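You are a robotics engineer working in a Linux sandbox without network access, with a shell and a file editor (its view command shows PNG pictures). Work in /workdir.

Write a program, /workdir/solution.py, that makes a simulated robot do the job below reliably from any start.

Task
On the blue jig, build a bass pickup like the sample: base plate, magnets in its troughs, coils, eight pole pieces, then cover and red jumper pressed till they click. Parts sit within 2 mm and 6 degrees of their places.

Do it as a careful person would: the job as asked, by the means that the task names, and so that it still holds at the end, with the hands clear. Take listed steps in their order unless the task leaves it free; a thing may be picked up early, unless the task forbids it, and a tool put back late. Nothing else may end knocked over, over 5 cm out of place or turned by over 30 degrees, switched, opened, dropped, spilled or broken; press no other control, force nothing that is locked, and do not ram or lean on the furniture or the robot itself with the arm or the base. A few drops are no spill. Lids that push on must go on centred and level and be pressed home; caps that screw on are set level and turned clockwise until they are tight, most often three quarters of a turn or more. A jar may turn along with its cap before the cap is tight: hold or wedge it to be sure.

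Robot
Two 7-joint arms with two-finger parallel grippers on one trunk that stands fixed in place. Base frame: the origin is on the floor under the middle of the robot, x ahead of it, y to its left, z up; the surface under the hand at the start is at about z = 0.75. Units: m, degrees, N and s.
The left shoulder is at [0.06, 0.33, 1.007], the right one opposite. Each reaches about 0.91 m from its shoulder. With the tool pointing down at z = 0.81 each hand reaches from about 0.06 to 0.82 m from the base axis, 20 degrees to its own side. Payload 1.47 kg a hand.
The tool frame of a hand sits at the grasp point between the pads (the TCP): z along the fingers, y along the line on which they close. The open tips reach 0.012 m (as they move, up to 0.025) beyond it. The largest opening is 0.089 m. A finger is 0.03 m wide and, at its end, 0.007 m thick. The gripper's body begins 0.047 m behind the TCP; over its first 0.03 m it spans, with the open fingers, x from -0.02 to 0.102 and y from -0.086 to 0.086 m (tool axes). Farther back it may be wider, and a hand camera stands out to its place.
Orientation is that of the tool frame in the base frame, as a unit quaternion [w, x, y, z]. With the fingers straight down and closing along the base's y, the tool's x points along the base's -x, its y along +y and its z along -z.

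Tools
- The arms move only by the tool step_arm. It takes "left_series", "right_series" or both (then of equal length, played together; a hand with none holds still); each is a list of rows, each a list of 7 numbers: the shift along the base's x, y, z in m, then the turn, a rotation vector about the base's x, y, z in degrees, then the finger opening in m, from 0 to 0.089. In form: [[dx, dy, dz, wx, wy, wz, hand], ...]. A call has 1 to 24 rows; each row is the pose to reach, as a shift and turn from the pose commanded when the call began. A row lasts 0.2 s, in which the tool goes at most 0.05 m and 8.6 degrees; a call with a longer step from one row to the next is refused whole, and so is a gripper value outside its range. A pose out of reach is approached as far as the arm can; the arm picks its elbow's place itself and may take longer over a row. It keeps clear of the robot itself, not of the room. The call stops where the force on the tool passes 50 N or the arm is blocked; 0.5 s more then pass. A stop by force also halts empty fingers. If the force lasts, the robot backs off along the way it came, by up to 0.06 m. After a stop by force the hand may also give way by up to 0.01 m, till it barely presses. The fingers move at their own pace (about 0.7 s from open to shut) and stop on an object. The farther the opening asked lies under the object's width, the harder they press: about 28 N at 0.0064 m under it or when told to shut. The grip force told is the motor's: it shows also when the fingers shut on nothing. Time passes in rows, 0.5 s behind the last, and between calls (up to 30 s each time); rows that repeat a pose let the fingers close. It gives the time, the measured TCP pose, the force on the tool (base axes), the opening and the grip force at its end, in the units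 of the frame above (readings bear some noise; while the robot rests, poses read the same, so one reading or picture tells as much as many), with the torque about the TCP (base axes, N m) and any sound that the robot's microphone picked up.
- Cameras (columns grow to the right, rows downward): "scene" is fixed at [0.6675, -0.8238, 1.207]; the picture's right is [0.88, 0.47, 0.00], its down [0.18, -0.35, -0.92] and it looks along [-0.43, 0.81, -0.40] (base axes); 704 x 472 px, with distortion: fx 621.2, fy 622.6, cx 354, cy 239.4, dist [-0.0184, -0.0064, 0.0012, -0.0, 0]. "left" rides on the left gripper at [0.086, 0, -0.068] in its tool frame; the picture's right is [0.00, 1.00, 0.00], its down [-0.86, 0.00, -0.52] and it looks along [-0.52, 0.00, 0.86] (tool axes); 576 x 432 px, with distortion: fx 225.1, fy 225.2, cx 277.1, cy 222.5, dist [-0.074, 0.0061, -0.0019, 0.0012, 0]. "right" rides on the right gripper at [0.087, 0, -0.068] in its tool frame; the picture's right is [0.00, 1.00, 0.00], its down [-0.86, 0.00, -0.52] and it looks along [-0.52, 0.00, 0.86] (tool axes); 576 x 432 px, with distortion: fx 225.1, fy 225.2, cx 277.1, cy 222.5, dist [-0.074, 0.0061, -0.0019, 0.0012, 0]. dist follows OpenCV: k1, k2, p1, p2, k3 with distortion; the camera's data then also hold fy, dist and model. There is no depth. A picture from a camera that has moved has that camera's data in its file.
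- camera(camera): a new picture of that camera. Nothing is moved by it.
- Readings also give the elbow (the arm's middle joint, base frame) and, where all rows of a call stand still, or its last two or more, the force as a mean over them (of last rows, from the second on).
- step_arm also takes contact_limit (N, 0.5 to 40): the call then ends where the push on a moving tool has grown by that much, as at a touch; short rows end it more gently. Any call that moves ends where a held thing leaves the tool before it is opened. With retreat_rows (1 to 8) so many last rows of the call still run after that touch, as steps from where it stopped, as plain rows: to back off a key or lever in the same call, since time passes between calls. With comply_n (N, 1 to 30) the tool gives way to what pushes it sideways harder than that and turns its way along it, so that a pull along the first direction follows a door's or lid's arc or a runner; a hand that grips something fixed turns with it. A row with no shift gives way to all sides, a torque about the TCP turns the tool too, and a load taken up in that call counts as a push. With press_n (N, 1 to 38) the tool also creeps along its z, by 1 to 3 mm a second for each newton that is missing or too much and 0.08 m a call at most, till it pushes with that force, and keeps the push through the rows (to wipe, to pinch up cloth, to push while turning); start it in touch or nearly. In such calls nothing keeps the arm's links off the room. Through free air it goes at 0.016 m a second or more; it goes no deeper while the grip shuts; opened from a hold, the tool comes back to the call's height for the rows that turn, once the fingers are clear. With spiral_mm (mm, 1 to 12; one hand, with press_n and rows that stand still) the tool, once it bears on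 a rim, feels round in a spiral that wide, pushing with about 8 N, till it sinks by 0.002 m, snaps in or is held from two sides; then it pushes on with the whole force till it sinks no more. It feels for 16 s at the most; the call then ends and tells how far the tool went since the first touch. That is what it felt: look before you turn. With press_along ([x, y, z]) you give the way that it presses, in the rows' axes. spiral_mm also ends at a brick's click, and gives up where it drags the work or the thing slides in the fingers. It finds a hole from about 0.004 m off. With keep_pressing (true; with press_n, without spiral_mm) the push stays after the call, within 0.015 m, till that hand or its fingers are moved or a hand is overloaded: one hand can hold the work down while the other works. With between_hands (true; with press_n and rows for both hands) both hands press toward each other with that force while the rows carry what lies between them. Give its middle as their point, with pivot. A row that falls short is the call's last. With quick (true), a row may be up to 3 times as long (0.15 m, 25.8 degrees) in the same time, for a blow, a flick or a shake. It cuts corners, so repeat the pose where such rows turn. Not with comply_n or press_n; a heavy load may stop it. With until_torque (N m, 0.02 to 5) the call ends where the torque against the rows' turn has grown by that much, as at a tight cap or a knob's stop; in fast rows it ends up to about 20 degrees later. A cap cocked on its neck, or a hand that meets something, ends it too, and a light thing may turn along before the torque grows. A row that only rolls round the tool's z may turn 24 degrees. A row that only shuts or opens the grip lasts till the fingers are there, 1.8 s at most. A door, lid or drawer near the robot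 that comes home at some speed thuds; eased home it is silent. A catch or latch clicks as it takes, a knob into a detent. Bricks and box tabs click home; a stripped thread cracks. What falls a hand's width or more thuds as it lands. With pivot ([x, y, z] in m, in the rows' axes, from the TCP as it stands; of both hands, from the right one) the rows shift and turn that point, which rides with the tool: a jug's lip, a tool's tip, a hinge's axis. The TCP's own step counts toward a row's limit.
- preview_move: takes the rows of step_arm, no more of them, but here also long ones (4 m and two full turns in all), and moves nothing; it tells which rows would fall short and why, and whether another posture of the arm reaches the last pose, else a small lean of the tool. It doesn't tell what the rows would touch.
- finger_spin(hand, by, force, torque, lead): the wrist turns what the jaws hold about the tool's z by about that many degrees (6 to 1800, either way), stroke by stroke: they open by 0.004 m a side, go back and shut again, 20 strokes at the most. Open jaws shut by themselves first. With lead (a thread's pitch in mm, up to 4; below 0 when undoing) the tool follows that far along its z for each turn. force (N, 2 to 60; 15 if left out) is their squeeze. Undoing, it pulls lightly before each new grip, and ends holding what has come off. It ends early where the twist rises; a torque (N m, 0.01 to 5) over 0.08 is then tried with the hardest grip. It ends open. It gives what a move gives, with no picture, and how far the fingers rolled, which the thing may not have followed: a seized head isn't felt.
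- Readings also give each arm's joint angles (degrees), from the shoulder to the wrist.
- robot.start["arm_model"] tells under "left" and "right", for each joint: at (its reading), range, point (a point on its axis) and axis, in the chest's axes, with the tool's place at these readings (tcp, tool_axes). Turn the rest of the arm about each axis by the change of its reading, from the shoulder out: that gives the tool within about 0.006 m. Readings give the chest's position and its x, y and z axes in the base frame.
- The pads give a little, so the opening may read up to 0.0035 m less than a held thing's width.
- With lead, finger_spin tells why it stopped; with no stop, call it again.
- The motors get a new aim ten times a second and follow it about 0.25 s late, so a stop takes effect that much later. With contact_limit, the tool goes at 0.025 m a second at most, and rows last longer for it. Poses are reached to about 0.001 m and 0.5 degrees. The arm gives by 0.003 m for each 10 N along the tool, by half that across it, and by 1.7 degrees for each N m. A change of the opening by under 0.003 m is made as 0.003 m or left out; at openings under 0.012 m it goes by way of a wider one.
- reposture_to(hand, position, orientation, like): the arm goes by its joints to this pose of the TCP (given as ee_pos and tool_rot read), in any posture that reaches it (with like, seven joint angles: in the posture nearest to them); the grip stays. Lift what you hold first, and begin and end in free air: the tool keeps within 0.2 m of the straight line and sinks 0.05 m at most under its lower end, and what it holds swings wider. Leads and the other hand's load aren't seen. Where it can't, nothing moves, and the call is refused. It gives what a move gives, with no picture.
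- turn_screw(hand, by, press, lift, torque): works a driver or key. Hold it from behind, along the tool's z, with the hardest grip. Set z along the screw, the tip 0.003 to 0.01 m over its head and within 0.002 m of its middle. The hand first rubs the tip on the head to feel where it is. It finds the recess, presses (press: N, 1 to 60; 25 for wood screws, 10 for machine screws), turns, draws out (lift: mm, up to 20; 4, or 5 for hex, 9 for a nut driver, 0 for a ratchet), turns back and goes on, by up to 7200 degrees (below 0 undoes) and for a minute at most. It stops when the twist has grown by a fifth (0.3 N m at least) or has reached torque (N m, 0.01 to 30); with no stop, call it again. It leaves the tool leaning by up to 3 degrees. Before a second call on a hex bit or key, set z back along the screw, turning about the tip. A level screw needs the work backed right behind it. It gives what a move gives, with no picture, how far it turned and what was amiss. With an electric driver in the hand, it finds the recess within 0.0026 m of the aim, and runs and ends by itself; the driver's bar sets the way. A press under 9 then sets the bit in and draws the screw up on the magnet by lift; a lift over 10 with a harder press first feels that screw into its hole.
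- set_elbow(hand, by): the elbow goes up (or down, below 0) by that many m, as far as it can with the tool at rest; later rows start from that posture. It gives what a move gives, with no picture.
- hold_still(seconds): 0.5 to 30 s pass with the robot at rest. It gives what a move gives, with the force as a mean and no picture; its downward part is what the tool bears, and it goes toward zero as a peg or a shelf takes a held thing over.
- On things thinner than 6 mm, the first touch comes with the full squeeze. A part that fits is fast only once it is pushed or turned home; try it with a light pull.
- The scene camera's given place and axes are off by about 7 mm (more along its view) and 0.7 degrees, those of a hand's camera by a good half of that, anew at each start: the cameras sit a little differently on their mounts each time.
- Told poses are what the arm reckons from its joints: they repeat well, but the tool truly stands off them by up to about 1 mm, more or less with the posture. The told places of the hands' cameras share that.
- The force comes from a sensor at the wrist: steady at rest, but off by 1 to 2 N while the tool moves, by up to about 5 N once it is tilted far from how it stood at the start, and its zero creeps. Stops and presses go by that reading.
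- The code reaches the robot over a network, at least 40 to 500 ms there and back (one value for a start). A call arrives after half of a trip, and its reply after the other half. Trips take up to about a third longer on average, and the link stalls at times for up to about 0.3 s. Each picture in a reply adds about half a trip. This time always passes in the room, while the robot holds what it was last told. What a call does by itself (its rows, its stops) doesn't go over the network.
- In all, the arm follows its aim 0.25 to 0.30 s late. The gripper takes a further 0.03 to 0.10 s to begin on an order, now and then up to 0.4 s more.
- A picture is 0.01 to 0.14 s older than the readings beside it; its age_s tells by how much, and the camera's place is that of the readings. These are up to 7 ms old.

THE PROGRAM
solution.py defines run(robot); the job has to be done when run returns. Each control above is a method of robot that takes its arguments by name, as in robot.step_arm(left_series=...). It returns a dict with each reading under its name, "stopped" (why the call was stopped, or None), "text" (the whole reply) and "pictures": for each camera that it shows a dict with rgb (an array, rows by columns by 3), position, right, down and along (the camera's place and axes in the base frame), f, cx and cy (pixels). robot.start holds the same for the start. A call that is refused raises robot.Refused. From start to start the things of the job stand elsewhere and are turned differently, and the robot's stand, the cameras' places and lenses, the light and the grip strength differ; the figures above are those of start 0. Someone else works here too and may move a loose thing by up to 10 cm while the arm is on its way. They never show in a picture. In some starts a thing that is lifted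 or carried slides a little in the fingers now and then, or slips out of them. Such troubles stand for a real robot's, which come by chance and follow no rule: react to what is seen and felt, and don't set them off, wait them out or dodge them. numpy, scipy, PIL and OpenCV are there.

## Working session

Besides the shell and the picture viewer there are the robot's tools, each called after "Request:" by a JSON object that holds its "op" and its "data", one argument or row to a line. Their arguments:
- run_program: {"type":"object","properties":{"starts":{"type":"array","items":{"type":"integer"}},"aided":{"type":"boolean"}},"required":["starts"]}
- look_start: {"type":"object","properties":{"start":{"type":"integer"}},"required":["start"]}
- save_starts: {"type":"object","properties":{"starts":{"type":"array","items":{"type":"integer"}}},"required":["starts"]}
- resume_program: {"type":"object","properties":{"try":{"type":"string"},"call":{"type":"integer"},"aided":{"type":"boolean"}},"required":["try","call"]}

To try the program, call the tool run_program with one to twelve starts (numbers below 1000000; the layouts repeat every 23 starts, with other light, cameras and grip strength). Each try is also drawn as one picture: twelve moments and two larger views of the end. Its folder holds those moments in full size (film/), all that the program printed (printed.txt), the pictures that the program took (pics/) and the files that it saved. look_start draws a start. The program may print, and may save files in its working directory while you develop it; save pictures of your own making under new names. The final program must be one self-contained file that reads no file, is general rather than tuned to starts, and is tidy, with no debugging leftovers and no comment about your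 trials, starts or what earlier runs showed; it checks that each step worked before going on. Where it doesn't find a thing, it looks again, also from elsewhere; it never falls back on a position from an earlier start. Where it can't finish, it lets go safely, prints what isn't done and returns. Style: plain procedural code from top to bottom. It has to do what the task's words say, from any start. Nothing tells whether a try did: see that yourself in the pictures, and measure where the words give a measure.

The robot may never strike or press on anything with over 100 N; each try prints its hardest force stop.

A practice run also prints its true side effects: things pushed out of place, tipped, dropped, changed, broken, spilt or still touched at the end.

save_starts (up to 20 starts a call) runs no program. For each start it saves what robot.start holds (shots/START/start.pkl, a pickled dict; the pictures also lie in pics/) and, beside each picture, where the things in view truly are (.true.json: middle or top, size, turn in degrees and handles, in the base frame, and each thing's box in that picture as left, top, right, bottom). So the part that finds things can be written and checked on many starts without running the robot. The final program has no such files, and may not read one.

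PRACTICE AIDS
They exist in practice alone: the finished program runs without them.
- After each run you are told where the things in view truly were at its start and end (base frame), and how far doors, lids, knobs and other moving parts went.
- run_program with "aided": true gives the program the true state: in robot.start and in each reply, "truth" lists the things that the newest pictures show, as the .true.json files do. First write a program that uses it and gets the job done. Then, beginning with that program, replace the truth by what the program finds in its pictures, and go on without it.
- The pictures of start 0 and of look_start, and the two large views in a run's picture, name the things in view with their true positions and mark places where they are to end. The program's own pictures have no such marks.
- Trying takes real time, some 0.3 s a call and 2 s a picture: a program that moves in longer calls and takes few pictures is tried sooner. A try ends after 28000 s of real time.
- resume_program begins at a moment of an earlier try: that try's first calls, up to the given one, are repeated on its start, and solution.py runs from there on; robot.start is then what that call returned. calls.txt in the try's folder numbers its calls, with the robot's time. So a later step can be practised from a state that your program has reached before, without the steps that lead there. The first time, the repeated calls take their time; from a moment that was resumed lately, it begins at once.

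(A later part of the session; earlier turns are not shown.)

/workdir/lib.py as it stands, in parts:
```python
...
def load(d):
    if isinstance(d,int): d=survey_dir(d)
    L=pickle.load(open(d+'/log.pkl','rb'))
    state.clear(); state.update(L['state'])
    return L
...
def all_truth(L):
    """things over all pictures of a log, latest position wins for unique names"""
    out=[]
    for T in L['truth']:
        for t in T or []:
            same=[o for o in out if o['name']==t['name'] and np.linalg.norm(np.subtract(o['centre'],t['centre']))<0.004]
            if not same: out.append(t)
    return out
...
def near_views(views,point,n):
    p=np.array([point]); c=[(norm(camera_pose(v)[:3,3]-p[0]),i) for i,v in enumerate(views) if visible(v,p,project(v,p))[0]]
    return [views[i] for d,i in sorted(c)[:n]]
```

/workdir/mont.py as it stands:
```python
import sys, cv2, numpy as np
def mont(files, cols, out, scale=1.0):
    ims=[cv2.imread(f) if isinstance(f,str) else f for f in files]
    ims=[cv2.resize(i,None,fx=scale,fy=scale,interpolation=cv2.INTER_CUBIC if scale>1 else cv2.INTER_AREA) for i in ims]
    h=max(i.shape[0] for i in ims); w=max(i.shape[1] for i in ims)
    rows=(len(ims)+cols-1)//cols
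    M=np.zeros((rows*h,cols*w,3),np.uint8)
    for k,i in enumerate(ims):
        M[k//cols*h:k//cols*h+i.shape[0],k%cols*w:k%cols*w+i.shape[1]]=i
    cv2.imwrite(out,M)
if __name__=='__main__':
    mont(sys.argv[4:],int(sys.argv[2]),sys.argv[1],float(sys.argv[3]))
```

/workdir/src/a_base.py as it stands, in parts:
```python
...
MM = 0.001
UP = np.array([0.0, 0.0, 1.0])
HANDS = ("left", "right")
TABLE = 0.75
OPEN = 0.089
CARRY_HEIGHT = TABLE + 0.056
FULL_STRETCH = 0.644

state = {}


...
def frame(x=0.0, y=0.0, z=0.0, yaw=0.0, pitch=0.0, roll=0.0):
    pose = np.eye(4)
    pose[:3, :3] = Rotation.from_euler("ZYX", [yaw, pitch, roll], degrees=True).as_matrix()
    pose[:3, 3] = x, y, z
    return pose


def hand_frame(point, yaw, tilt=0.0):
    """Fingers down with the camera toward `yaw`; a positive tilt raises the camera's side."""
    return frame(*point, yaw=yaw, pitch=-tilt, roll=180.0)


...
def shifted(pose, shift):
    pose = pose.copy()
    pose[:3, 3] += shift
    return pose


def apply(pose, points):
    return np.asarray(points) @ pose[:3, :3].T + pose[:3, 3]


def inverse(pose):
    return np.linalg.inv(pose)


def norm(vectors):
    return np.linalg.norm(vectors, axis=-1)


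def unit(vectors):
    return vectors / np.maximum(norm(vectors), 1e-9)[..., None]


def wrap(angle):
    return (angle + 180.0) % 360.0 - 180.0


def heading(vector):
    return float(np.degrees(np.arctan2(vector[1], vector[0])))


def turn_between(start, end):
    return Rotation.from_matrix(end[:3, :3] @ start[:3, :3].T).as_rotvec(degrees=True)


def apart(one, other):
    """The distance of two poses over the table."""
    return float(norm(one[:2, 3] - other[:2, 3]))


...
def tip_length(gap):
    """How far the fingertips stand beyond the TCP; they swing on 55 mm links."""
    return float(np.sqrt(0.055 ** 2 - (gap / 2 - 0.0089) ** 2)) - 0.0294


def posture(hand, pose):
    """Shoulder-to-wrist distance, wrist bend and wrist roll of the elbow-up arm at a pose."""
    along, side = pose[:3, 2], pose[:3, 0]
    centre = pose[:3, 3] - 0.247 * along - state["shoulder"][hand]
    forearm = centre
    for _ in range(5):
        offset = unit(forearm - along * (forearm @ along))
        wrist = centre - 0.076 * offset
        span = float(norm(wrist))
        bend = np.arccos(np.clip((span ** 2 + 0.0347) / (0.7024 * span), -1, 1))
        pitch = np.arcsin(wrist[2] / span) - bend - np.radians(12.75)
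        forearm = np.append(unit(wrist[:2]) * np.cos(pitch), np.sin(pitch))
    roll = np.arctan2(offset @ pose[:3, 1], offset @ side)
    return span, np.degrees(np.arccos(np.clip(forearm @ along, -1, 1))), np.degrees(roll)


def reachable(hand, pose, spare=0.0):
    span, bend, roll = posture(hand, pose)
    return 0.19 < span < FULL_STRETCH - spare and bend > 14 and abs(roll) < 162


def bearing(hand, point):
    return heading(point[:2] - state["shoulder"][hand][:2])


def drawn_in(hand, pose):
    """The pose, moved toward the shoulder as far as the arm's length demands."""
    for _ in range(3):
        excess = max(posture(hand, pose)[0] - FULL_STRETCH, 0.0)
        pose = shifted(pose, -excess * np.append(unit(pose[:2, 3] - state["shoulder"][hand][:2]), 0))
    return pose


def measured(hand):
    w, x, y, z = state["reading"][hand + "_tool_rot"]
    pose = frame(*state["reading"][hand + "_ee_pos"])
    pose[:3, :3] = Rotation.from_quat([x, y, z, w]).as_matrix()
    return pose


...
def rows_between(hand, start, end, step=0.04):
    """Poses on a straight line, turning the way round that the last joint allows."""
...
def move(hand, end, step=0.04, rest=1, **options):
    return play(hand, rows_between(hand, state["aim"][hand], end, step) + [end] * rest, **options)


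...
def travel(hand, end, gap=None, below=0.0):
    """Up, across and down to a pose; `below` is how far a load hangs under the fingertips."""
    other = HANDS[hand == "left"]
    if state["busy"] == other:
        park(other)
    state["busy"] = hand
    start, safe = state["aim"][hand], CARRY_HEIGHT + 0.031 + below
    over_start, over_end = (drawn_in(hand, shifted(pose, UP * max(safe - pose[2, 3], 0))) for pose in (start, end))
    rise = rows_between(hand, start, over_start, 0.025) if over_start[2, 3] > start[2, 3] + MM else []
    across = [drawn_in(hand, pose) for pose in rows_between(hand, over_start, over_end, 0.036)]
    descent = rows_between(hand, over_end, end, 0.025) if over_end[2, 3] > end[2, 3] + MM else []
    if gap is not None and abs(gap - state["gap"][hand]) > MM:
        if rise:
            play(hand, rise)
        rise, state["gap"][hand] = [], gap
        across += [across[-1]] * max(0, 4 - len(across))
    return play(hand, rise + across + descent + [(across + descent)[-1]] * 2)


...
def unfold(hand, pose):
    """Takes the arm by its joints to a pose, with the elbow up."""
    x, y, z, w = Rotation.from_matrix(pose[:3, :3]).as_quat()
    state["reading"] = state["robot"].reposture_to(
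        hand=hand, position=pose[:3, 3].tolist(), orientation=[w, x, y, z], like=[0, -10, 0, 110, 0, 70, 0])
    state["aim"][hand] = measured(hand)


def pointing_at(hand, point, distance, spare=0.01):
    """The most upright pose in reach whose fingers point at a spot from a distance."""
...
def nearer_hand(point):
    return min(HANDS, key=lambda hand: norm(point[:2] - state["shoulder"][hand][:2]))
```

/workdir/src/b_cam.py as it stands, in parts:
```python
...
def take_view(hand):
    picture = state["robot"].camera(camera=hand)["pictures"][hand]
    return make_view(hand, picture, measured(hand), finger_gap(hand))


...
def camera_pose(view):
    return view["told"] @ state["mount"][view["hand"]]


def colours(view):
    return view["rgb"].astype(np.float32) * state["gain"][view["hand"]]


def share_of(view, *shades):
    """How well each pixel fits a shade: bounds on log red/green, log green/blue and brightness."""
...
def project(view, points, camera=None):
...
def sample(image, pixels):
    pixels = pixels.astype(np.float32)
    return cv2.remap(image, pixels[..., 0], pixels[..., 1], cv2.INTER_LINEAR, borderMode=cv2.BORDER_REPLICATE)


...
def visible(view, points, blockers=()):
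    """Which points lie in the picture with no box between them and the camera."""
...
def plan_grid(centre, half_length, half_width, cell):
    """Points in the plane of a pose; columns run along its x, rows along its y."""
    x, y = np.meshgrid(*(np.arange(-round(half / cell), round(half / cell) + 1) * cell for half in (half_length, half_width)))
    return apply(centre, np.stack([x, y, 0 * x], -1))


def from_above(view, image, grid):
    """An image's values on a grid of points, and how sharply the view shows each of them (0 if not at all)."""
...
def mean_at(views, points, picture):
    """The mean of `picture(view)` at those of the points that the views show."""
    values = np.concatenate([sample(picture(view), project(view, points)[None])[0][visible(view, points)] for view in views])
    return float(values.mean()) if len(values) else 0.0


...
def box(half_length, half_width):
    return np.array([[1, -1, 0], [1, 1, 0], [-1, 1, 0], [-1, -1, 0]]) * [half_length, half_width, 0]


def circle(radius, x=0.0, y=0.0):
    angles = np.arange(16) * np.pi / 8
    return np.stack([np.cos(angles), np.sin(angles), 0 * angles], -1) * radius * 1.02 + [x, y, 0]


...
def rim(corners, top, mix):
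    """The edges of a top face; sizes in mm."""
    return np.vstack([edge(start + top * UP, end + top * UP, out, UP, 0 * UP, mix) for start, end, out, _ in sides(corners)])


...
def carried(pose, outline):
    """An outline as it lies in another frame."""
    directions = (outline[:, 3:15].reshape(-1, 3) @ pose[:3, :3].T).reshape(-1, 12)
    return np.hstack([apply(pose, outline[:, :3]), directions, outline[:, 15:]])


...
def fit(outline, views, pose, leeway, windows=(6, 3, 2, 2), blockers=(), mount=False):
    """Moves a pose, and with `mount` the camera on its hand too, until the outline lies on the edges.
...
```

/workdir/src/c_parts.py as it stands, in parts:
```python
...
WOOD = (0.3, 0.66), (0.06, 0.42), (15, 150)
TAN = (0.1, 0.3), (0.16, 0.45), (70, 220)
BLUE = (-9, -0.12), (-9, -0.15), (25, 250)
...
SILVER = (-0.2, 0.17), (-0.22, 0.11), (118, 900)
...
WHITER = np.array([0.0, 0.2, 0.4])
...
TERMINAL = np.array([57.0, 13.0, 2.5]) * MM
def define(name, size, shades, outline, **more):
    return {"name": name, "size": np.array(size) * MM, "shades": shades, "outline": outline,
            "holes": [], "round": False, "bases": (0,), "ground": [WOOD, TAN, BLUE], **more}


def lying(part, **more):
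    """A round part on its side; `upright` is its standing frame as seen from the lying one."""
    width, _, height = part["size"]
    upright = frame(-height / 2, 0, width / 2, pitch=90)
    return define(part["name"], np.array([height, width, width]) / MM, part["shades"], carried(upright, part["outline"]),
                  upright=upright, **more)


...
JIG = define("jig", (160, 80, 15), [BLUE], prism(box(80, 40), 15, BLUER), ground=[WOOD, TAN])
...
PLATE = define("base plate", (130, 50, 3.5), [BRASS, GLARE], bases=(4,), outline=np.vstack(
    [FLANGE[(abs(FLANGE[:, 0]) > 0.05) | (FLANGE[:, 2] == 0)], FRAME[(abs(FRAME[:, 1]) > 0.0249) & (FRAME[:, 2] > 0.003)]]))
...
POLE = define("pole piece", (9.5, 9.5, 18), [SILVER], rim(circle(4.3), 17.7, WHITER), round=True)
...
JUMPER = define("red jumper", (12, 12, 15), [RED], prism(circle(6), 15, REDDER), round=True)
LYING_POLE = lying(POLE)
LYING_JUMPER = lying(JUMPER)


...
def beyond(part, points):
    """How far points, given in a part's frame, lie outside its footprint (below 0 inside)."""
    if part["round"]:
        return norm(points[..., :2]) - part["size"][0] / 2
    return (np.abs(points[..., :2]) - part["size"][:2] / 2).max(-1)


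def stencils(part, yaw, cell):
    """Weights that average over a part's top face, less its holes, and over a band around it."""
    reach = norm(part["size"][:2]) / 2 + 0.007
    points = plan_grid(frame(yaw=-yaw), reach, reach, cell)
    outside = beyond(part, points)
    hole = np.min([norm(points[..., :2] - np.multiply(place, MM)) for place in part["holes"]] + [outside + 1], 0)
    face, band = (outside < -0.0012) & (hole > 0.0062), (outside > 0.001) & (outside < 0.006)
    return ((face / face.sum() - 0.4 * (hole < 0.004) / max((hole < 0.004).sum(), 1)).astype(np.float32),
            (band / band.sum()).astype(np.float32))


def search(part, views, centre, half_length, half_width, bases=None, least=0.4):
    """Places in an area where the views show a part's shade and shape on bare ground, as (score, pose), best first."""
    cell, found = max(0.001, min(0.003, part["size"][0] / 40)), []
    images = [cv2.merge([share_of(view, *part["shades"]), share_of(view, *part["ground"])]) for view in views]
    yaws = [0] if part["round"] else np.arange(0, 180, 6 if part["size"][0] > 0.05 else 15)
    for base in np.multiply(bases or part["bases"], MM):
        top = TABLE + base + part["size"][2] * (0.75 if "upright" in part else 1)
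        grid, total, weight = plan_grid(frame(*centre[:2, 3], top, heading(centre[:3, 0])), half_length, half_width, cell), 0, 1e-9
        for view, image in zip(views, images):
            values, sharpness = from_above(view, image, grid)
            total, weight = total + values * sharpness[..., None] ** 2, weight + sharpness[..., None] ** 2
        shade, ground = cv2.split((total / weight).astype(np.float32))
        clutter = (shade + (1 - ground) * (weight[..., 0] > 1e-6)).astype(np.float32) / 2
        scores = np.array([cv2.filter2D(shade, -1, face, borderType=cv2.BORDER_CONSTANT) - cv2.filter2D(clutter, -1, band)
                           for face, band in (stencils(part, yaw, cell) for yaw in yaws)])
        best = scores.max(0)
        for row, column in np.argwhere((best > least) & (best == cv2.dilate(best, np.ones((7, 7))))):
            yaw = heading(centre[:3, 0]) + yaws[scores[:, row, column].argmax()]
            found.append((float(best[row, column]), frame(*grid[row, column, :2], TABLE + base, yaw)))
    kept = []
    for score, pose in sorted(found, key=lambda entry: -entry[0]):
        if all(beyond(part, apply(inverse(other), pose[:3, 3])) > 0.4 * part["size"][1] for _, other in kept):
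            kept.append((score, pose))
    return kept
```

```bash
cd /workdir && python3 - <<'EOF'
p='/workdir/src/c_parts.py'; s=open(p).read()
s=s.replace("face / face.sum() - 0.4 *","face / face.sum() - 0.8 *")
s=s.replace('''LYING_POLE = lying(POLE)
LYING_JUMPER = lying(JUMPER)
''','''LYING_POLE = lying(POLE, rim(box(8.5, 3), 8, WHITER), corner=13.5 * MM, lean=-26)
LYING_JUMPER = lying(JUMPER, None, corner=10.5 * MM, lean=-20)
''')
s=s.replace('''def lying(part, **more):
    """A round part on its side; `upright` is its standing frame as seen from the lying one."""
    width, _, height = part["size"]
    upright = frame(-height / 2, 0, width / 2, pitch=90)
    return define(part["name"], np.array([height, width, width]) / MM, part["shades"], carried(upright, part["outline"]),
                  upright=upright, **more)
''','''def lying(part, outline, **more):
    """A round part on its side, its top toward +x; `upright` is its standing frame as seen from the lying one."""
    width, _, height = part["size"]
    upright = frame(-height / 2, 0, width / 2, pitch=90)
    return define(part["name"], np.array([height, width, width]) / MM, part["shades"],
                  carried(upright, part["outline"]) if outline is None else outline, upright=upright, **more)
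''')
s=s.replace('''def stencils(''','''def body(part, pose, margin=0.0):
    """The box (pose, half sizes) that a part fills."""
    return pose @ frame(z=part["size"][2] / 2), part["size"] / 2 + margin


def level(pose, height=TABLE):
    return frame(*pose[:2, 3], height, heading(pose[:3, 0]))


def slant(pose):
    return float(np.degrees(np.arccos(np.clip(pose[2, 2], -1, 1))))


def stencils(''')
s=s.replace("plan_grid(frame(*centre[:2, 3], top, heading(centre[:3, 0])), half_length","plan_grid(level(centre, top), half_length")
open(p,'w').write(s)
EOF
cat > src/d_bench.py <<'EOF'
# ---------------------------------------------------------------- the jig and the bench around it

JIG_TOP = 15 * MM
WOOD_COLOUR = np.array([130.0, 80.0, 62.0])
BENCH = (0.62, 0.32)
CELL = 0.002
CLUTTER = 0.02


def find_jig():
    """Looks down from high up. The jig's x axis is made to point to the robot's right."""
    for forward, outward in ((0.42, -0.06), (0.62, -0.06), (0.42, 0.2), (0.3, -0.06)):
        found = []
        for hand in HANDS:
            point = state["shoulder"][hand] + [forward, outward if hand == "left" else -outward, 0.04]
            unfold(hand, hand_frame(point, 0, 28))
            view = take_view(hand)
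            for score, pose in search(JIG, [view], frame(*camera_pose(view)[:3, 3]), 0.55, 0.55, least=0.3)[:2]:
                pose, share = fit(JIG["outline"], [view], pose, (8, 8, 2, 0.3, 0.3, 5))
                found += [(share * score / norm(pose[:3, 3] - point), pose)] * (share > 0.5)
        if found:
            jig = level(max(found, key=lambda entry: entry[0])[1])
            return jig if jig[1, 0] < 0 else jig @ frame(yaw=180)
    return None


def calibrate(hand, jig):
    """Finds how the camera sits on its hand, from a touch of the jig and views all round it."""
    top = apply(jig, [0, 0, JIG_TOP])
    over = pointing_at(hand, top, 0.07, spare=0.02)
    views = []
    for roll, along in ((-135, 0), (-45, 0), (-45, 0.06), (45, -0.06), (45, 0), (135, 0)):
        travel(hand, drawn_in(hand, shifted(over @ frame(yaw=roll), jig[:3, 0] * along)), OPEN)
        views.append(take_view(hand))
    around = apply(jig, [[[x, y, 0] for x in np.linspace(-0.16, 0.16, 40)] for y in (-0.09, -0.06, 0.06, 0.09)])
    wood = np.vstack([sample(view["rgb"], project(view, around))[visible(view, around)] for view in views]).astype(float)
    state["gain"][hand] = (WOOD_COLOUR / np.median(wood[wood[:, 0] > 1.25 * wood[:, 1]], 0)).astype(np.float32)
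    height = TABLE
    touch = pointing_at(hand, top, 0.02, spare=0.015)
    if reachable(hand, touch):
        drop = touch[2, 3] - lowest(touch, 0.02)
        touch[2, 3] = top[2] + drop
        travel(hand, shifted(touch, UP * 0.006), 0.02)
        if move(hand, shifted(touch, -UP * 0.006), step=0.001, rest=0, contact_limit=3):
            height = measured(hand)[2, 3] - drop - JIG_TOP - 0.0004
    return fit(JIG["outline"], views, level(jig, height), (8, 8, 0.02, 0.01, 0.01, 3), (16, 10, 6, 3, 2, 2), mount=True)


def cells(points):
    """Rows and columns of points in the map of heights."""
    local = apply(inverse(state["bench"]), points)[..., :2]
    index = np.round((np.clip(local, np.negative(BENCH), BENCH) + BENCH) / CELL).astype(int)
    return index[..., 1], index[..., 0]


def carve(views, centre, half, without=None):
    """Renews the map of heights round a spot: space is empty where a view looks through it at something lower."""
    spot = np.round(apply(inverse(state["bench"]), centre)[:2] / CELL) * CELL
    grid = plan_grid(state["bench"] @ frame(*spot), half, half, CELL)
    ceilings = []
    for view in views:
        ceiling = np.full(view["rgb"].shape[:2], CLUTTER, np.float32)
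        for shade, height in ((BLUE, JIG_TOP), (TAN, 0.012), (WOOD, 0.0)):
            ceiling[share_of(view, shade) > 0.3] = height
        if without is not None:
            corners = apply(without[0], np.array(np.meshgrid(*np.outer(without[1], [-1, 1]))).reshape(3, -1).T)
            cv2.fillConvexPoly(ceiling, cv2.convexHull(project(view, corners).round().astype(np.int32)), 0.0)
        ceilings.append(ceiling)
    heights, known = np.zeros(grid.shape[:2]), np.ones(grid.shape[:2], bool)
    for height in np.arange(0.002, CLUTTER, 0.0025):
        looks = [from_above(view, ceiling, grid + UP * height) for view, ceiling in zip(views, ceilings)]
        heights[np.all([(ceiling > height) | (sharpness == 0) for ceiling, sharpness in looks], 0)] = height + 0.001
        known &= np.max([sharpness for _, sharpness in looks], 0) > 8
    state["heights"][cells(grid[known])] = heights[known]


def heights_at(points):
    """How high things stand on the table under some points."""
    heights = state["heights"][cells(points)]
    for part, pose, height in state["fixtures"]:
        heights = np.where(beyond(part, apply(inverse(pose), points)) < 0.002, np.maximum(heights, height), heights)
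    return heights


def look_down_at(spots, distance):
    """One view of each spot, by the nearer hand."""
    views = []
    for hand in sorted(HANDS, key=lambda hand: hand != state["busy"]):
        for spot in spots:
            if nearer_hand(spot) == hand:
                travel(hand, pointing_at(hand, spot, distance), OPEN)
                views.append(take_view(hand))
    return views


def survey(wide=False):
    """Looks over the bench, for leads on the parts and for the map of heights."""
    alongs, acrosses = (np.arange(0.42, -0.6, -0.14), (-0.13, 0.02, 0.17)) if wide else (np.arange(0.35, -0.5, -0.14), (-0.08, 0.1))
    spots = [apply(state["bench"], [along, across, 0]) for k, along in enumerate(alongs) for across in acrosses[::1 - 2 * (k % 2)]]
    state["survey"], state["tried"] = look_down_at(spots, 0.14), []
    map_bench(spots)


def map_bench(spots):
    for spot in spots:
        near = sorted(state["survey"], key=lambda view: norm(camera_pose(view)[:3, 3] - spot))
        carve(near[:5], spot, 0.11)


EOF
cat > src/e_locate.py <<'EOF'
# ---------------------------------------------------------------- locating a loose part

def look_at(hand, point):
    """Two close views of a spot, from either side."""
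    over = pointing_at(hand, point, 0.085, spare=0.02)
    poses = [drawn_in(hand, raised(over @ frame(y=side))) for side in (-0.04, 0.04)]
    views = []
    for pose in sorted(poses, key=lambda pose: apart(pose, state["aim"][hand])):
        travel(hand, pose, OPEN)
        views.append(take_view(hand))
    return views


def view_from(hand, eye, point):
    """A view of a spot with the camera near `eye`, or None if the arm cannot bring it there."""
    options = []
    for yaw in bearing(hand, point) + np.arange(-150, 151, 15):
        for tilt in range(-30, 46, 15):
            pose = hand_frame(eye, yaw, tilt) @ frame(*-CAMERA_PLACE)
            pose = drawn_in(hand, raised(pose))
            place = apply(pose, CAMERA_PLACE)
            off_axis = np.degrees(np.arccos(unit(point - place) @ pose[:3, :3] @ CAMERA_AXIS))
            if reachable(hand, pose, -MM) and off_axis < 22 and norm(place - eye) < 0.06:
                options.append((norm(place - eye) * 3000 + off_axis + abs(tilt) + norm(turn_between(state["aim"][hand], pose)) / 4, pose))
    if not options:
        return None
    travel(hand, min(options, key=lambda entry: entry[0])[1], OPEN)
    return take_view(hand)


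def refine(part, views, pose):
    """Fits a part found by its shade; one that lies about flat is set level."""
    small = part["size"][0] < 0.05
    starts = [pose @ frame(yaw=yaw) for yaw in (range(0, 180, 30) if part is LYING_JUMPER else [0])]
    leeway = (3, 3, 3, 0.01, 0.01, 0.01 if part["round"] else 12) if small else (3, 3, 4, part["size"][1] * 100, 5, 4)
    pose, share = max((fit(part["outline"], views, start, leeway, (4, 3, 2, 2) if small else (10, 6, 3, 2, 2)) for start in starts),
                      key=lambda entry: entry[1])
    if slant(pose) < 2.5:
        base = min((TABLE, TABLE + 0.009, TABLE + 0.012, TABLE + JIG_TOP, pose[2, 3] + 0.0025), key=lambda z: abs(z - pose[2, 3]))
        pose, share = fit(part["outline"], views, level(pose, base), (1, 1, 0.6, 0.01, 0.01, leeway[5] / 3), (2, 2))
    return pose, share


def terminal_first(views, pose):
    """Turns the plate's frame so that the grey washer of the terminal lies where the drawing has it."""
    washer = TERMINAL + circle(3.6) * MM
    turns = [pose, pose @ frame(yaw=180)]
    greyness = [min([mean_at([view], apply(turn, washer), lambda view: share_of(view, SILVER)) for view in views
                     if visible(view, apply(turn, washer)).mean() > 0.7] or [0.2]) for turn in turns]
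    return turns[int(np.argmax(greyness))]


def closed_end_first(hand, pose):
    """Looks into the lying jumper's ends and turns its frame so that the open one is toward -x; None if it cannot tell."""
    turns, hollows = [pose, pose @ frame(yaw=180)], [None, None]
    for k in np.argsort([apart(turn @ frame(-0.1), state["aim"][hand]) for turn in turns]):
        view = view_from(hand, apply(turns[k], [-0.11, 0, 0.135]), apply(pose, [0, 0, 0.006]))
        if view is not None:
            seen = fit(LYING_JUMPER["outline"], [view], turns[k], (2, 2, 0.3, 0.01, 0.01, 4), (4, 3, 2))[0] @ LYING_JUMPER["upright"]
            hole, wall = (mean_at([view], apply(seen, circle(radius) * MM), lambda view: colours(view)[..., 0]) for radius in (0.8, 4.2))
            hollows[k] = hole / max(wall, 1)
            if hollows[k] < 0.6:
                break
    return None if hollows == [None, None] else turns[int(np.argmin([0.8 if value is None else value for value in hollows]))]


def leads(kinds, views, centre, half_length, half_width, bases=None):
    """Loose parts of some kinds that the views may show, as (score, part, pose)."""
    found = [(score, part, pose) for part in kinds for score, pose in search(part, views, centre, half_length, half_width, bases)]
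    return sorted([entry for entry in found if all(beyond(fixture, apply(inverse(pose), entry[2][:3, 3])) > 0
                                                   for fixture, pose, _ in state["fixtures"])], key=lambda entry: -entry[0])


def inspect(kinds, point):
    """Looks closely at a spot. Returns the kind and pose of the part that lies there, or None."""
    hand = nearer_hand(point)
    views = look_at(hand, point)
    state["tried"].append(point)
    found = leads(kinds, views, frame(*point), 0.05 + kinds[0]["size"][0], 0.05 + kinds[0]["size"][0], (0, 6, 12))
    fitted = [(score, part, *refine(part, views, pose)) for score, part, pose in found[:4] if score > 0.5]
    fitted = [(score + (0.7 if part is LYING_POLE else share) - 6 * norm(pose[:2, 3] - point[:2]), part, pose)
              for score, part, pose, share in fitted if share > 0.5 or (part is LYING_POLE and score > 0.7)]
    if not fitted:
        carve(views, point, 0.1)
        return None
    _, part, pose = max(fitted, key=lambda entry: entry[0])
    state["tried"].append(pose[:3, 3])
    carve(views, pose[:3, 3], 0.1, without=body(part, pose @ frame(z=0.002 * (part is PLATE)), 0.002))
    if part is PLATE:
        pose = terminal_first(views, pose)
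    if part is LYING_JUMPER:
        pose = closed_end_first(hand, pose)
    return None if pose is None else (part, pose)


def untried(found):
    return [pose[:3, 3] for _, _, pose in found if all(norm(pose[:2, 3] - point[:2]) > 0.012 for point in state["tried"])]


def locate(kinds, hint=None):
    """Finds a loose part: where it was last seen, then round about, then by new looks over the whole bench."""
    for surveys in range(3):
        if surveys:
            survey(wide=surveys > 1)
        found = leads(kinds, state["survey"], state["bench"], *BENCH)
        points = [hint] * (hint is not None and not surveys) + untried([entry for entry in found if entry[0] > 0.66 - 0.1 * surveys])[:3]
        for point in points:
            result = inspect(kinds, point)
            if result is None and not surveys:
                spots = [point + [x, y, 0] for x, y in ((-0.05, -0.07), (0.06, -0.07), (0.06, 0.07), (-0.05, 0.07))]
                around = untried(leads(kinds, look_down_at(spots, 0.14), frame(*point), 0.2, 0.2))
                result = inspect(kinds, around[0]) if around else None
            if result is not None:
                return result
    return None


EOF
python3 - <<'EOF'
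p='/workdir/src/a_base.py'; s=open(p).read()
s=s.replace('''FULL_STRETCH = 0.644
''','''FULL_STRETCH = 0.644
CAMERA_PLACE = np.array([0.086, 0.0, -0.068])
CAMERA_AXIS = np.array([-0.515, 0.0, 0.857])
''')
s=s.replace('''def posture(''','''def lowest(pose, gap):
    """The height of the fingertips' lowest corner."""
    return float(apply(pose, [[x, y, tip_length(gap)] for x in (-0.015, 0.015) for y in (-gap / 2, gap / 2)])[:, 2].min())


def raised(pose, below=0.0):
    """The pose, lifted as far as it takes to pass over everything on the bench."""
    return shifted(pose, UP * max(CARRY_HEIGHT + below - lowest(pose, 0.02), 0))


def posture(''')
s=s.replace('''    start, safe = state["aim"][hand], CARRY_HEIGHT + 0.031 + below
    over_start, over_end = (drawn_in(hand, shifted(pose, UP * max(safe - pose[2, 3], 0))) for pose in (start, end))
''','''    start = state["aim"][hand]
    over_start, over_end = (drawn_in(hand, raised(pose, below)) for pose in (start, end))
''')
s=s.replace("across = [drawn_in(hand, pose) for pose in","across = [drawn_in(hand, raised(pose, below)) for pose in")
open(p,'w').write(s)
EOF
cat > t_map.py <<'EOF'
from lib import *
def setup(k):
    L=load(k); jig=state['jig0']; state['bench']=jig; state['survey']=L['views'][14:]; state['tried']=[]
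    state['heights']=np.full(plan_grid(jig,*BENCH,CELL).shape[:2],CLUTTER); state['fixtures']=[]
    spots=[apply(jig,[a,b,0]) for a in np.arange(0.35,-0.5,-0.14) for b in (-0.08,0.1)]
    map_bench(spots)
    return L
if __name__=='__main__':
  ims=[]
  for k in map(int,sys.argv[1:]):
    t0=time.time(); setup(k); print(time.time()-t0)
    ims.append(cv2.applyColorMap((state['heights'][::-1]/0.02*255).astype(np.uint8),cv2.COLORMAP_JET))
  mont(ims,2,'v/a.png',1.2)
EOF
python3 t_map.py 13 16 18 9
```

```text
1.8592944145202637
1.673341989517212
1.5251379013061523
1.4492733478546143
```

View /workdir/v/a.png

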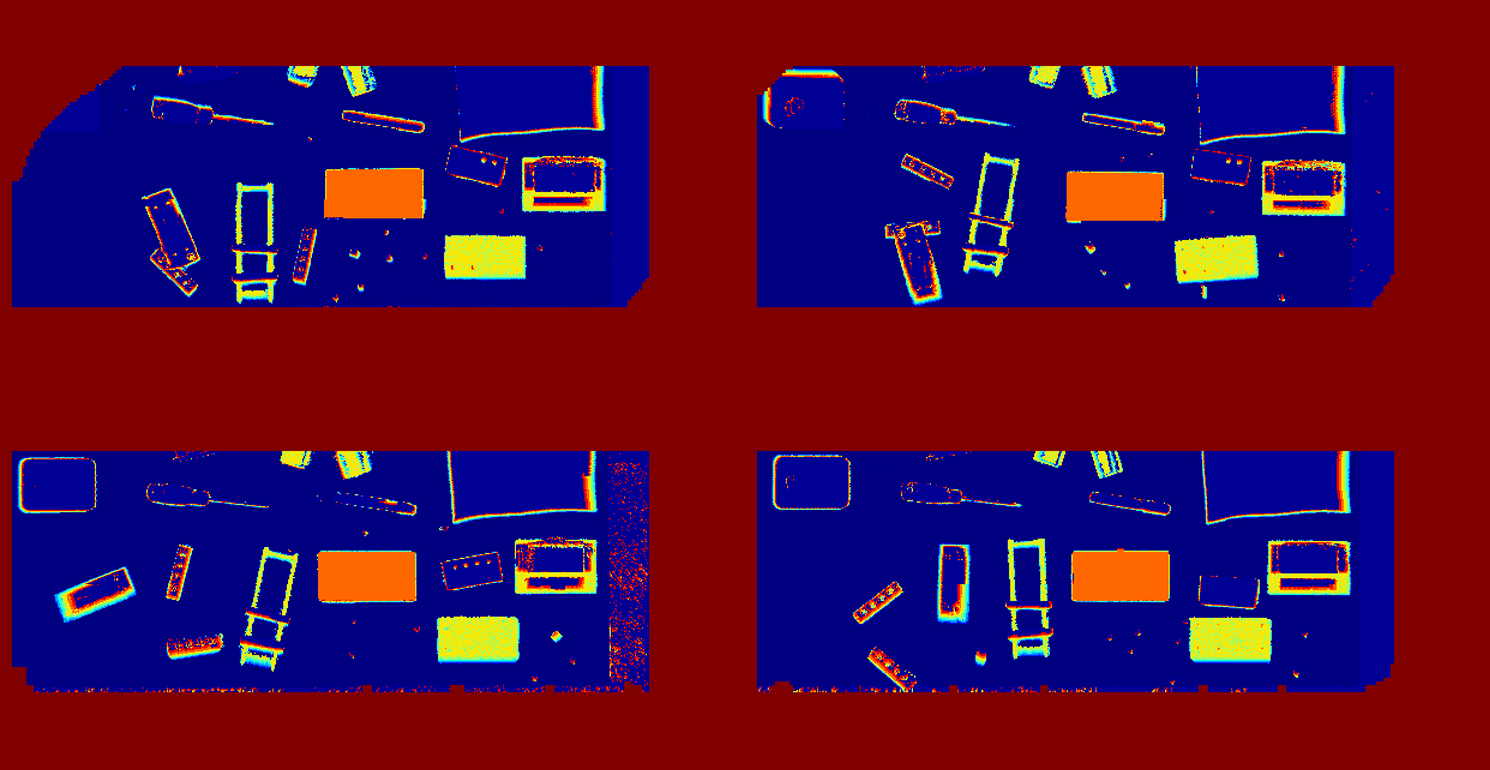

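```bash
cd /workdir && python3 - <<'EOF'
p='/workdir/src/d_bench.py'; s=open(p).read()
s=s.replace('''    state["heights"][cells(grid[known])] = heights[known]
''','''    for _, pole in search(POLE, views, state["bench"] @ frame(*spot), half + 0.01, half + 0.01, least=0.55):
        if without is None or np.any(np.abs(apply(inverse(without[0]), pole[:3, 3]))[:2] > without[1][:2]):
            heights[norm(grid[..., :2] - pole[:2, 3]) < 0.006] = CLUTTER
    state["heights"][cells(grid[known])] = heights[known]
''')
open(p,'w').write(s)
EOF
cat > src/f_plan.py <<'EOF'
# ---------------------------------------------------------------- choosing grips
# A plan holds a hand, the tool's pose on the part at the pick (`take`) and once the fingers have shut (`grip`),
# the fingers' opening, and the tool's pose for setting the part down (`put`), or None if it goes on the jig.

RAISING_TILT = 55


def grip_on(part, yaw, tilt, floor, offset=0.0, inset=None):
    """The tool in a part's frame, with the pads' lowest corner `floor` above the part's underside."""
    depth, slope = part["size"][2] - floor, np.tan(np.radians(max(abs(tilt), 1)))
    if inset is None:
        inset = min(depth * (1 / slope - slope) / 3, 0.015)
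    side = 1 if tilt >= 0 else -1
    corner = apply(frame(offset, yaw=yaw), [-side * inset, 0, floor])
    return hand_frame(corner, yaw, tilt) @ frame(side * 0.015, 0, -tip_length(part["size"][int(yaw % 180 == 0)] - 0.002))


def clash(tool, width, gap):
    """How much of the hand would be inside other things; about 1 for each 4 cubic mm."""
    across = np.arange(width / 2 + 0.002, gap / 2 + 0.0105, 0.002)
    fingers = np.meshgrid(np.linspace(-0.017, 0.017, 10), np.r_[across, -across],
                          tip_length(width) - np.array([0, 0.005, 0.01, 0.016, 0.024, 0.034]))
    housing = [[x, y, z] for x, z in ((0.101, -0.068), (-0.022, -0.047), (-0.061, -0.1)) for y in np.linspace(-0.05, 0.05, 11)]
    points = apply(tool, np.vstack([np.reshape(fingers, (3, -1)).T, housing]))
    heights = heights_at(points)
    return float(np.sum((heights > 0.004) & (heights + MM > points[:, 2] - TABLE)))


def opening_for(width, skew=0.0):
    skew = np.radians(abs(skew))
    return min((width + 0.03 * np.sin(skew)) / np.cos(skew) + 0.009 + 0.01 * skew, OPEN)


def awkwardness(hand, tool):
    """A small cost for poses near the limits of the arm, or None beyond them."""
    span, bend, roll = posture(hand, tool)
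    if not (0.2 < span < FULL_STRETCH - 0.003 and bend > 16 and abs(roll) < 158):
        return None
    return max(span - 0.625, 0) * 400 + max(28 - bend, 0) + max(abs(roll) - 120, 0) / 5


def spins(part):
    """The turns that leave a part the same."""
    return range(0, 360, 15) if part["round"] else (0,) if part is PLATE or part is LYING_JUMPER else (0, 180)


def final_grips(job):
    """The grips with which a hand can bring a part to its place, as (cost, hand, grip)."""
    part, grips = job["part"], []
    for hand in HANDS:
        for yaw in (0, 180):
            for tilt in (0, 4, -4, 8, -8, 12, -12, 17, -17):
                grip = grip_on(part, yaw, tilt, job["floor"], job.get("offset", 0.0))
                cost = awkwardness(hand, state["jig"][hand] @ job["place"] @ grip)
                if cost is not None:
                    grips.append((cost + abs(tilt) ** 1.5, hand, grip))
    return [entry for entry in grips if entry[0] < min(grips, key=lambda entry: entry[0])[0] + 25]


def next_steps(job, part, pose):
    """Picks that lead straight on, to the jig or, for a lying part, to its feet; as (cost, plan), cheapest first."""
    width, plans = part["size"][1], []
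    if "upright" in part:
        grip = grip_on(part, 180, RAISING_TILT, 0.001, inset=part["corner"] - part["size"][0] / 2)
        grips = [(0, hand, grip) for hand in HANDS]
    else:
        grips = job["grips"]
    for cost, hand, grip in grips:
        for spin in spins(part):
            take = frame(yaw=spin) @ grip
            strain = awkwardness(hand, pose @ take)
            if strain is not None:
                plan = {"hand": hand, "take": take, "grip": grip, "width": width, "gap": opening_for(width), "put": None}
                plans.append((cost + strain + clash(pose @ take, width, plan["gap"]) + 3 * (hand != state["busy"]), plan))
    return sorted(plans, key=lambda entry: entry[0])


def fetches(part, pose):
    """Picks that merely move a part, leaning the hand for reach, or taking it askew so that it turns as the fingers shut."""
    long = part["size"][0] > 0.05
    floor = 0.004 if part["round"] else 0.0 if part is PLATE else 0.001
    plans = []
    for yaw in (0, 90, 180, 270) if "upright" in part else (0, 180):
        width = part["size"][int(yaw % 180 == 0)]
        for tilt in (0, 10, 20, 27, 34, 41, 48, 54, -10, -20, -30):
            for offset in (0, -0.015, 0.015, -0.03, 0.03) if long else (0,):
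                grip = grip_on(part, yaw, tilt, floor, offset)
                for skew in range(0, 180, 15) if part["round"] else (0, -12, 12, -24, 24, -36, 36, -48, 48)[:9 if long else 3]:
                    take = frame(offset, yaw=skew) @ frame(-offset) @ grip
                    askew = 0 if part["round"] else abs(skew)
                    cost = abs(tilt) / 2 + (askew + abs(offset) / MM / 2) * (3 if part is PLATE else 1)
                    for hand in HANDS:
                        strain = awkwardness(hand, pose @ take)
                        if strain is not None and (askew < 30 or width < 0.03):
                            plans.append((cost + strain, {"hand": hand, "take": take, "grip": grip, "width": width,
                                                          "gap": opening_for(width, askew)}))
    plans = sorted(plans, key=lambda entry: entry[0])[:400]
    return sorted([(cost + clash(pose @ plan["take"], plan["width"], plan["gap"]), plan) for cost, plan in plans],
                  key=lambda entry: entry[0])


def free_spots(part, near):
    """Level poses where a part has bare table under and around it, the handiest first."""
    half = part["size"][:2] / 2 + (0.012 if part["size"][0] > 0.05 else 0.02)
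    room = np.vstack([plan_grid(frame(), *half, 0.004).reshape(-1, 3), plan_grid(frame(), 0.024, part["size"][1] / 2 + 0.02, 0.004).reshape(-1, 3)])
    places = plan_grid(state["bench"], 0.48, 0.18, 0.015).reshape(-1, 3)
    places = places[heights_at(places) == 0]
    spots = []
    for yaw in heading(state["bench"][:3, 0]) + np.arange(0, 180, 15):
        blocked = np.sum(heights_at(places[:, None] + apply(frame(yaw=yaw), room)) > 0.004, 1)
        costs = norm(places - near) * 50 + norm(places - state["bench"][:3, 3]) * 50 + blocked * 10
        spots += [(cost, frame(*place, yaw=yaw + turn)) for cost, place in zip(costs[blocked < 3], places[blocked < 3]) for turn in (0, 180)]
    return [pose for _, pose in sorted(spots, key=lambda entry: entry[0])]


def can_carry(hand, start, end):
    """Whether the wrist stays clear of its limits between two poses."""
    postures = [posture(hand, drawn_in(hand, raised(pose))) for pose in rows_between(hand, raised(start), raised(end), 0.06)]
    return all(bend > 12 and abs(roll) < 162 for _, bend, roll in postures)


def best_put(job, part, plan, start, spots):
    """The cheapest way to set down what a plan holds so that the work can go on, as (cost, tool pose)."""
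    hand, options = plan["hand"], []
    for rank, spot in enumerate(spots):
        put = spot @ plan["grip"]
        if plan.get("raises"):
            put = hand_frame(spot[:3, 3], heading(spot[:3, 0]), part["lean"])
            put = shifted(put, spot[:3, 3] - apply(put @ inverse(plan["grip"]), [0, 0, 0]))
            put = shifted(put, UP * (TABLE - lowest(put, plan["width"])))
        strain = awkwardness(hand, put)
        if strain is None or clash(put, plan["width"], plan["gap"]) > 2 or not can_carry(hand, start, put):
            continue
        following = next_steps(job, job["part"] if plan.get("raises") else part, spot)
        if following:
            options.append((strain + following[0][0] + rank / 40 + norm(turn_between(start, put)) / 20, put))
        if len(options) > (6 if part["round"] or plan.get("raises") else 40):
            break
    return min(options, key=lambda entry: entry[0]) if options else None


def choose(job, part, pose):
    """The best plan for a loose part, or None."""
    onward = next_steps(job, part, pose)
    if onward and onward[0][0] < 35 and "upright" not in part:
        return onward[0][1]
    if "upright" in part:
        choices, picks = [], [(cost, {**plan, "raises": True}) for cost, plan in onward[:2]]
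    else:
        choices, picks = onward[:1], []
    spots, tried = free_spots(part, pose[:3, 3]), []
    for cost, plan in sorted(picks + [(cost + 30, plan) for cost, plan in fetches(part, pose)], key=lambda entry: entry[0]):
        if len(tried) > 8 or any(total < cost for total, _ in choices):
            break
        if not any(hand == plan["hand"] and np.allclose(grip[:3, :3], plan["grip"][:3, :3]) for hand, grip in tried):
            tried.append((plan["hand"], plan["grip"]))
            found = best_put(job, part, plan, pose @ plan["take"], spots)
            if found is not None:
                choices.append((cost + found[0] / 2, {**plan, "put": found[1]}))
    return min(choices, key=lambda entry: entry[0])[1] if choices else None


EOF
cat > t_plan.py <<'EOF'
from t_map import *
import lib
def jobs():
    return {'base plate':dict(part=PLATE,place=frame(z=0.015),floor=0.0),'magnet bar':dict(part=MAGNET,place=frame(0,0.011,0.0165),floor=0.002),
    'wound coil':dict(part=COIL,place=frame(0,0.0115,0.0215),floor=0.0095),'pole piece':dict(part=POLE,place=frame(-0.0285,0.0115,0.0215),floor=0.010),
    'pickup cover':dict(part=COVER,place=frame(z=0.0185),floor=0.006),'red jumper':dict(part=JUMPER,place=frame(0.057,0.013,0.0175),floor=0.007,offset=0.008)}
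def desc(plan,pose):
    if plan is None: return 'NONE!!'
    g=plan['grip']; t=np.degrees(np.arcsin(g[2,0])); sk=wrap(2*(heading(plan['take'][:3,1])-heading(g[:3,1])))/2
    c=clash(pose@plan['take'],plan['width'],plan['gap'])
    return plan['hand'][0].upper()+('' if plan['put'] is None else 'r' if plan.get('raises') else 'f')+('%d'%round(t) if abs(t)>1 else '')+('s%d'%round(sk) if abs(sk)>1 and plan['width']>0.013 else '')+('c%d'%c if c>3 else '')
for k in (map(int,sys.argv[1:]) if len(sys.argv)>1 else range(23)):
    L=setup(k); out=[]; t0=time.time(); state['busy']='left'
    T=all_truth(L); S=[t for t in T if t['name']=='mounted sample'][0]
    state['fixtures']=[(JIG,state['bench'],0.04)]
    for name,job in jobs().items():
        job['grips']=final_grips(job); o=[]
        if not job['grips']: out.append('NOGRIP'); continue
        for t in [t for t in T if t['name']==name]:
            part=job['part']
            if t['tilt']>45: part=LYING_POLE if part is POLE else LYING_JUMPER
            pose=frame(*t['centre'][:2],t['foot_top_z'][0],t['yaw'])
            if part is PLATE and t['tilt']>2:
                pose,sh=refine(PLATE,near_views(L['views'][14:],t['centre'],2),frame(*t['centre'][:2],TABLE+0.006,t['yaw']))
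            carve(near_views(L['views'],t['centre'],3),pose[:3,3],0.1,without=body(part,pose,0.003))
            s=''
            for it in range(4):
                plan=choose(job,part,pose); s+=('>' if it else '')+desc(plan,pose)
                if plan is None or plan['put'] is None: break
                pose=level(plan['put']@inverse(plan['grip']))
                if plan.get('raises'): part=job['part']
            o.append(s)
        out.append(' '.join(o))
    print(k,' | '.join(out),'%.0fs'%(time.time()-t0),flush=True)
EOF
timeout 550 python3 t_plan.py
```

```text
Traceback (most recent call last):
ValueError: not enough values to unpack (expected 2, got 0)

During handling of the above exception, another exception occurred:

Traceback (most recent call last):
  File "/workdir/t_plan.py", line 25, in <module>
    carve(near_views(L['views'],t['centre'],3),pose[:3,3],0.1,without=body(part,pose,0.003))
          ~~~~~~~~~~^^^^^^^^^^^^^^^^^^^^^^^^^^
  File "/workdir/lib.py", line 54, in near_views
    p=np.array([point]); c=[(norm(camera_pose(v)[:3,3]-p[0]),i) for i,v in enumerate(views) if visible(v,p,project(v,p))[0]]
                                                                                               ~~~~~~~^^^^^^^^^^^^^^^^^^
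  File "/workdir/src/b_cam.py", line 67, in visible
    origin = apply(inverse(pose), eye)
                   ~~~~~~~^^^^^^
  File "/workdir/src/a_base.py", line 52, in inverse
    return np.linalg.inv(pose)
           ~~~~~~~~~~~~~^^^^^^
numpy.linalg.LinAlgError: 0-dimensional array given. Array must be at least two-dimensional
```

```bash
cd /workdir && sed -i 's/visible(v,p,project(v,p))/visible(v,p)/' lib.py && timeout 550 python3 t_plan.py
```

```text
0 L | L Lc11 | L L | L R L R L L L L | L | Rf>Lr55>L 7s
1 NONE!! | L L | Lf41c4>L L | Rf10>R4 R L L L R L L | L | Lr55>L 24s
2 L | L L | L Lf20>L | L L L L L L L L | Lc21 | Lf>Lr55>L 11s
3 Lf20c19>L4 | Lf>R Lf>R | R Lf20c12>R | R4 R Rc6 R R R R R-4c14 | R | Rr55>R 18s
4 Lf48s24>L8 | L L | Lf54>L Lf20c4>L | L L L L L L L4c53 L | L | Rr55c24>L 21s
5 L4c12 | L Lc10 | Lf48s48>L Lf41c65>L | Lr55>L L L-4c20 L L L L L | L | Lf>Lr55>L 24s
6 Lf10c20>L-12 | Lf>Lf>Lf>Lf Lf10>Lf>Lf>Lf | Lf10c63>Lf>Lf>Lf Lf>Lf>Lf>Lf | L12 Rf>L12 L12 Rf>L12 Rf>L12 L12 Rf>L12 L12 | R12 | Lf>Lr55>R4 210s
7 Lf48s24>L4 | L L | Lf27>L L | R L L L L L L L | L | Lr55>L 22s
8 Lf20>L4 | R4 R4 | Lf27>R Lf>R | R R R R R R R R | R | Lr55>R 27s
9 L | L L8c6 | Lc12 L | L L4 Lc13 L L L L4c63 Rf>L | R4 | Lr55>L 17s
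10 Lf-30s-12c18>L4 | L L | Lc13 Lf41s-36>L | L L L L L R L L | L | Lr55>L 28s
11 L | L L | L L | L L Rf>L L L L L Rf>L | R4 | Lr55>L 11s
12 L | L4 L | Lf54>L Lf48s24>L4 | L4 L4 L-4c16 L4 L4 L4 L4 L4 | L | Lf27>Lr55c6>L 34s
13 NONE!! | Lf-10>R Lf>R | Lf>R Lf10>R | Rf41>R4 R4 R4 R4 R4 R4 R4c29 R4 | R | Lf>Lr55>R 38s
```

```bash
cd /workdir && cat > t_sing.py <<'EOF'
def run(robot):
    begin(robot)
    hand='left'; S=state['shoulder'][hand]
    for off in (0,20,45,90):
      for tilt in (25,40,55):
        unfold(hand, hand_frame(S+[0.55,0,-0.12],0,0))
        far=drawn_in(hand,hand_frame(S+[0.95,0,-0.15],off,tilt))
        r=move(hand,far,0.036)
        out=[]
        for d in np.arange(far[0,3]-S[0],0.39,-0.06):
            p=hand_frame(S+[d,0,-0.15],off,tilt); t0=state['reading']['time']
            r=move(hand,p,0.03,rest=2); m=measured(hand); J=state['reading'][hand+'_joint angles']; sp,b,ro=posture(hand,p)
            out.append('%.2f:%.0f/%.0f e%.0f,%.0f j%.0f,%.0f t%.1f%s'%(d,b,ro,norm(m[:3,3]-p[:3,3])*1000,norm(turn_between(m,p)),J[5],J[6],state['reading']['time']-t0,'!' if r else ''))
        print(off,tilt,' | '.join(out))
    print(robot.start['arm_model']['left']['range'])
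EOF
cat > t_begin.py <<'EOF'
def begin(robot):
    start = robot.start
    state.update(robot=robot, reading=start, heard="", busy=None)
    state["shoulder"] = {hand: np.add(start["chest position"], start["arm_model"][hand]["point"][0]) for hand in HANDS}
    state["aim"] = {hand: measured(hand) for hand in HANDS}
    state["gap"] = {hand: OPEN for hand in HANDS}
    state["mount"] = {hand: np.eye(4) for hand in HANDS}
    state["gain"] = {hand: np.ones(3, np.float32) for hand in HANDS}
EOF
cat src/a_base.py t_begin.py t_sing.py > solution.py
```

```text
(no output)
```

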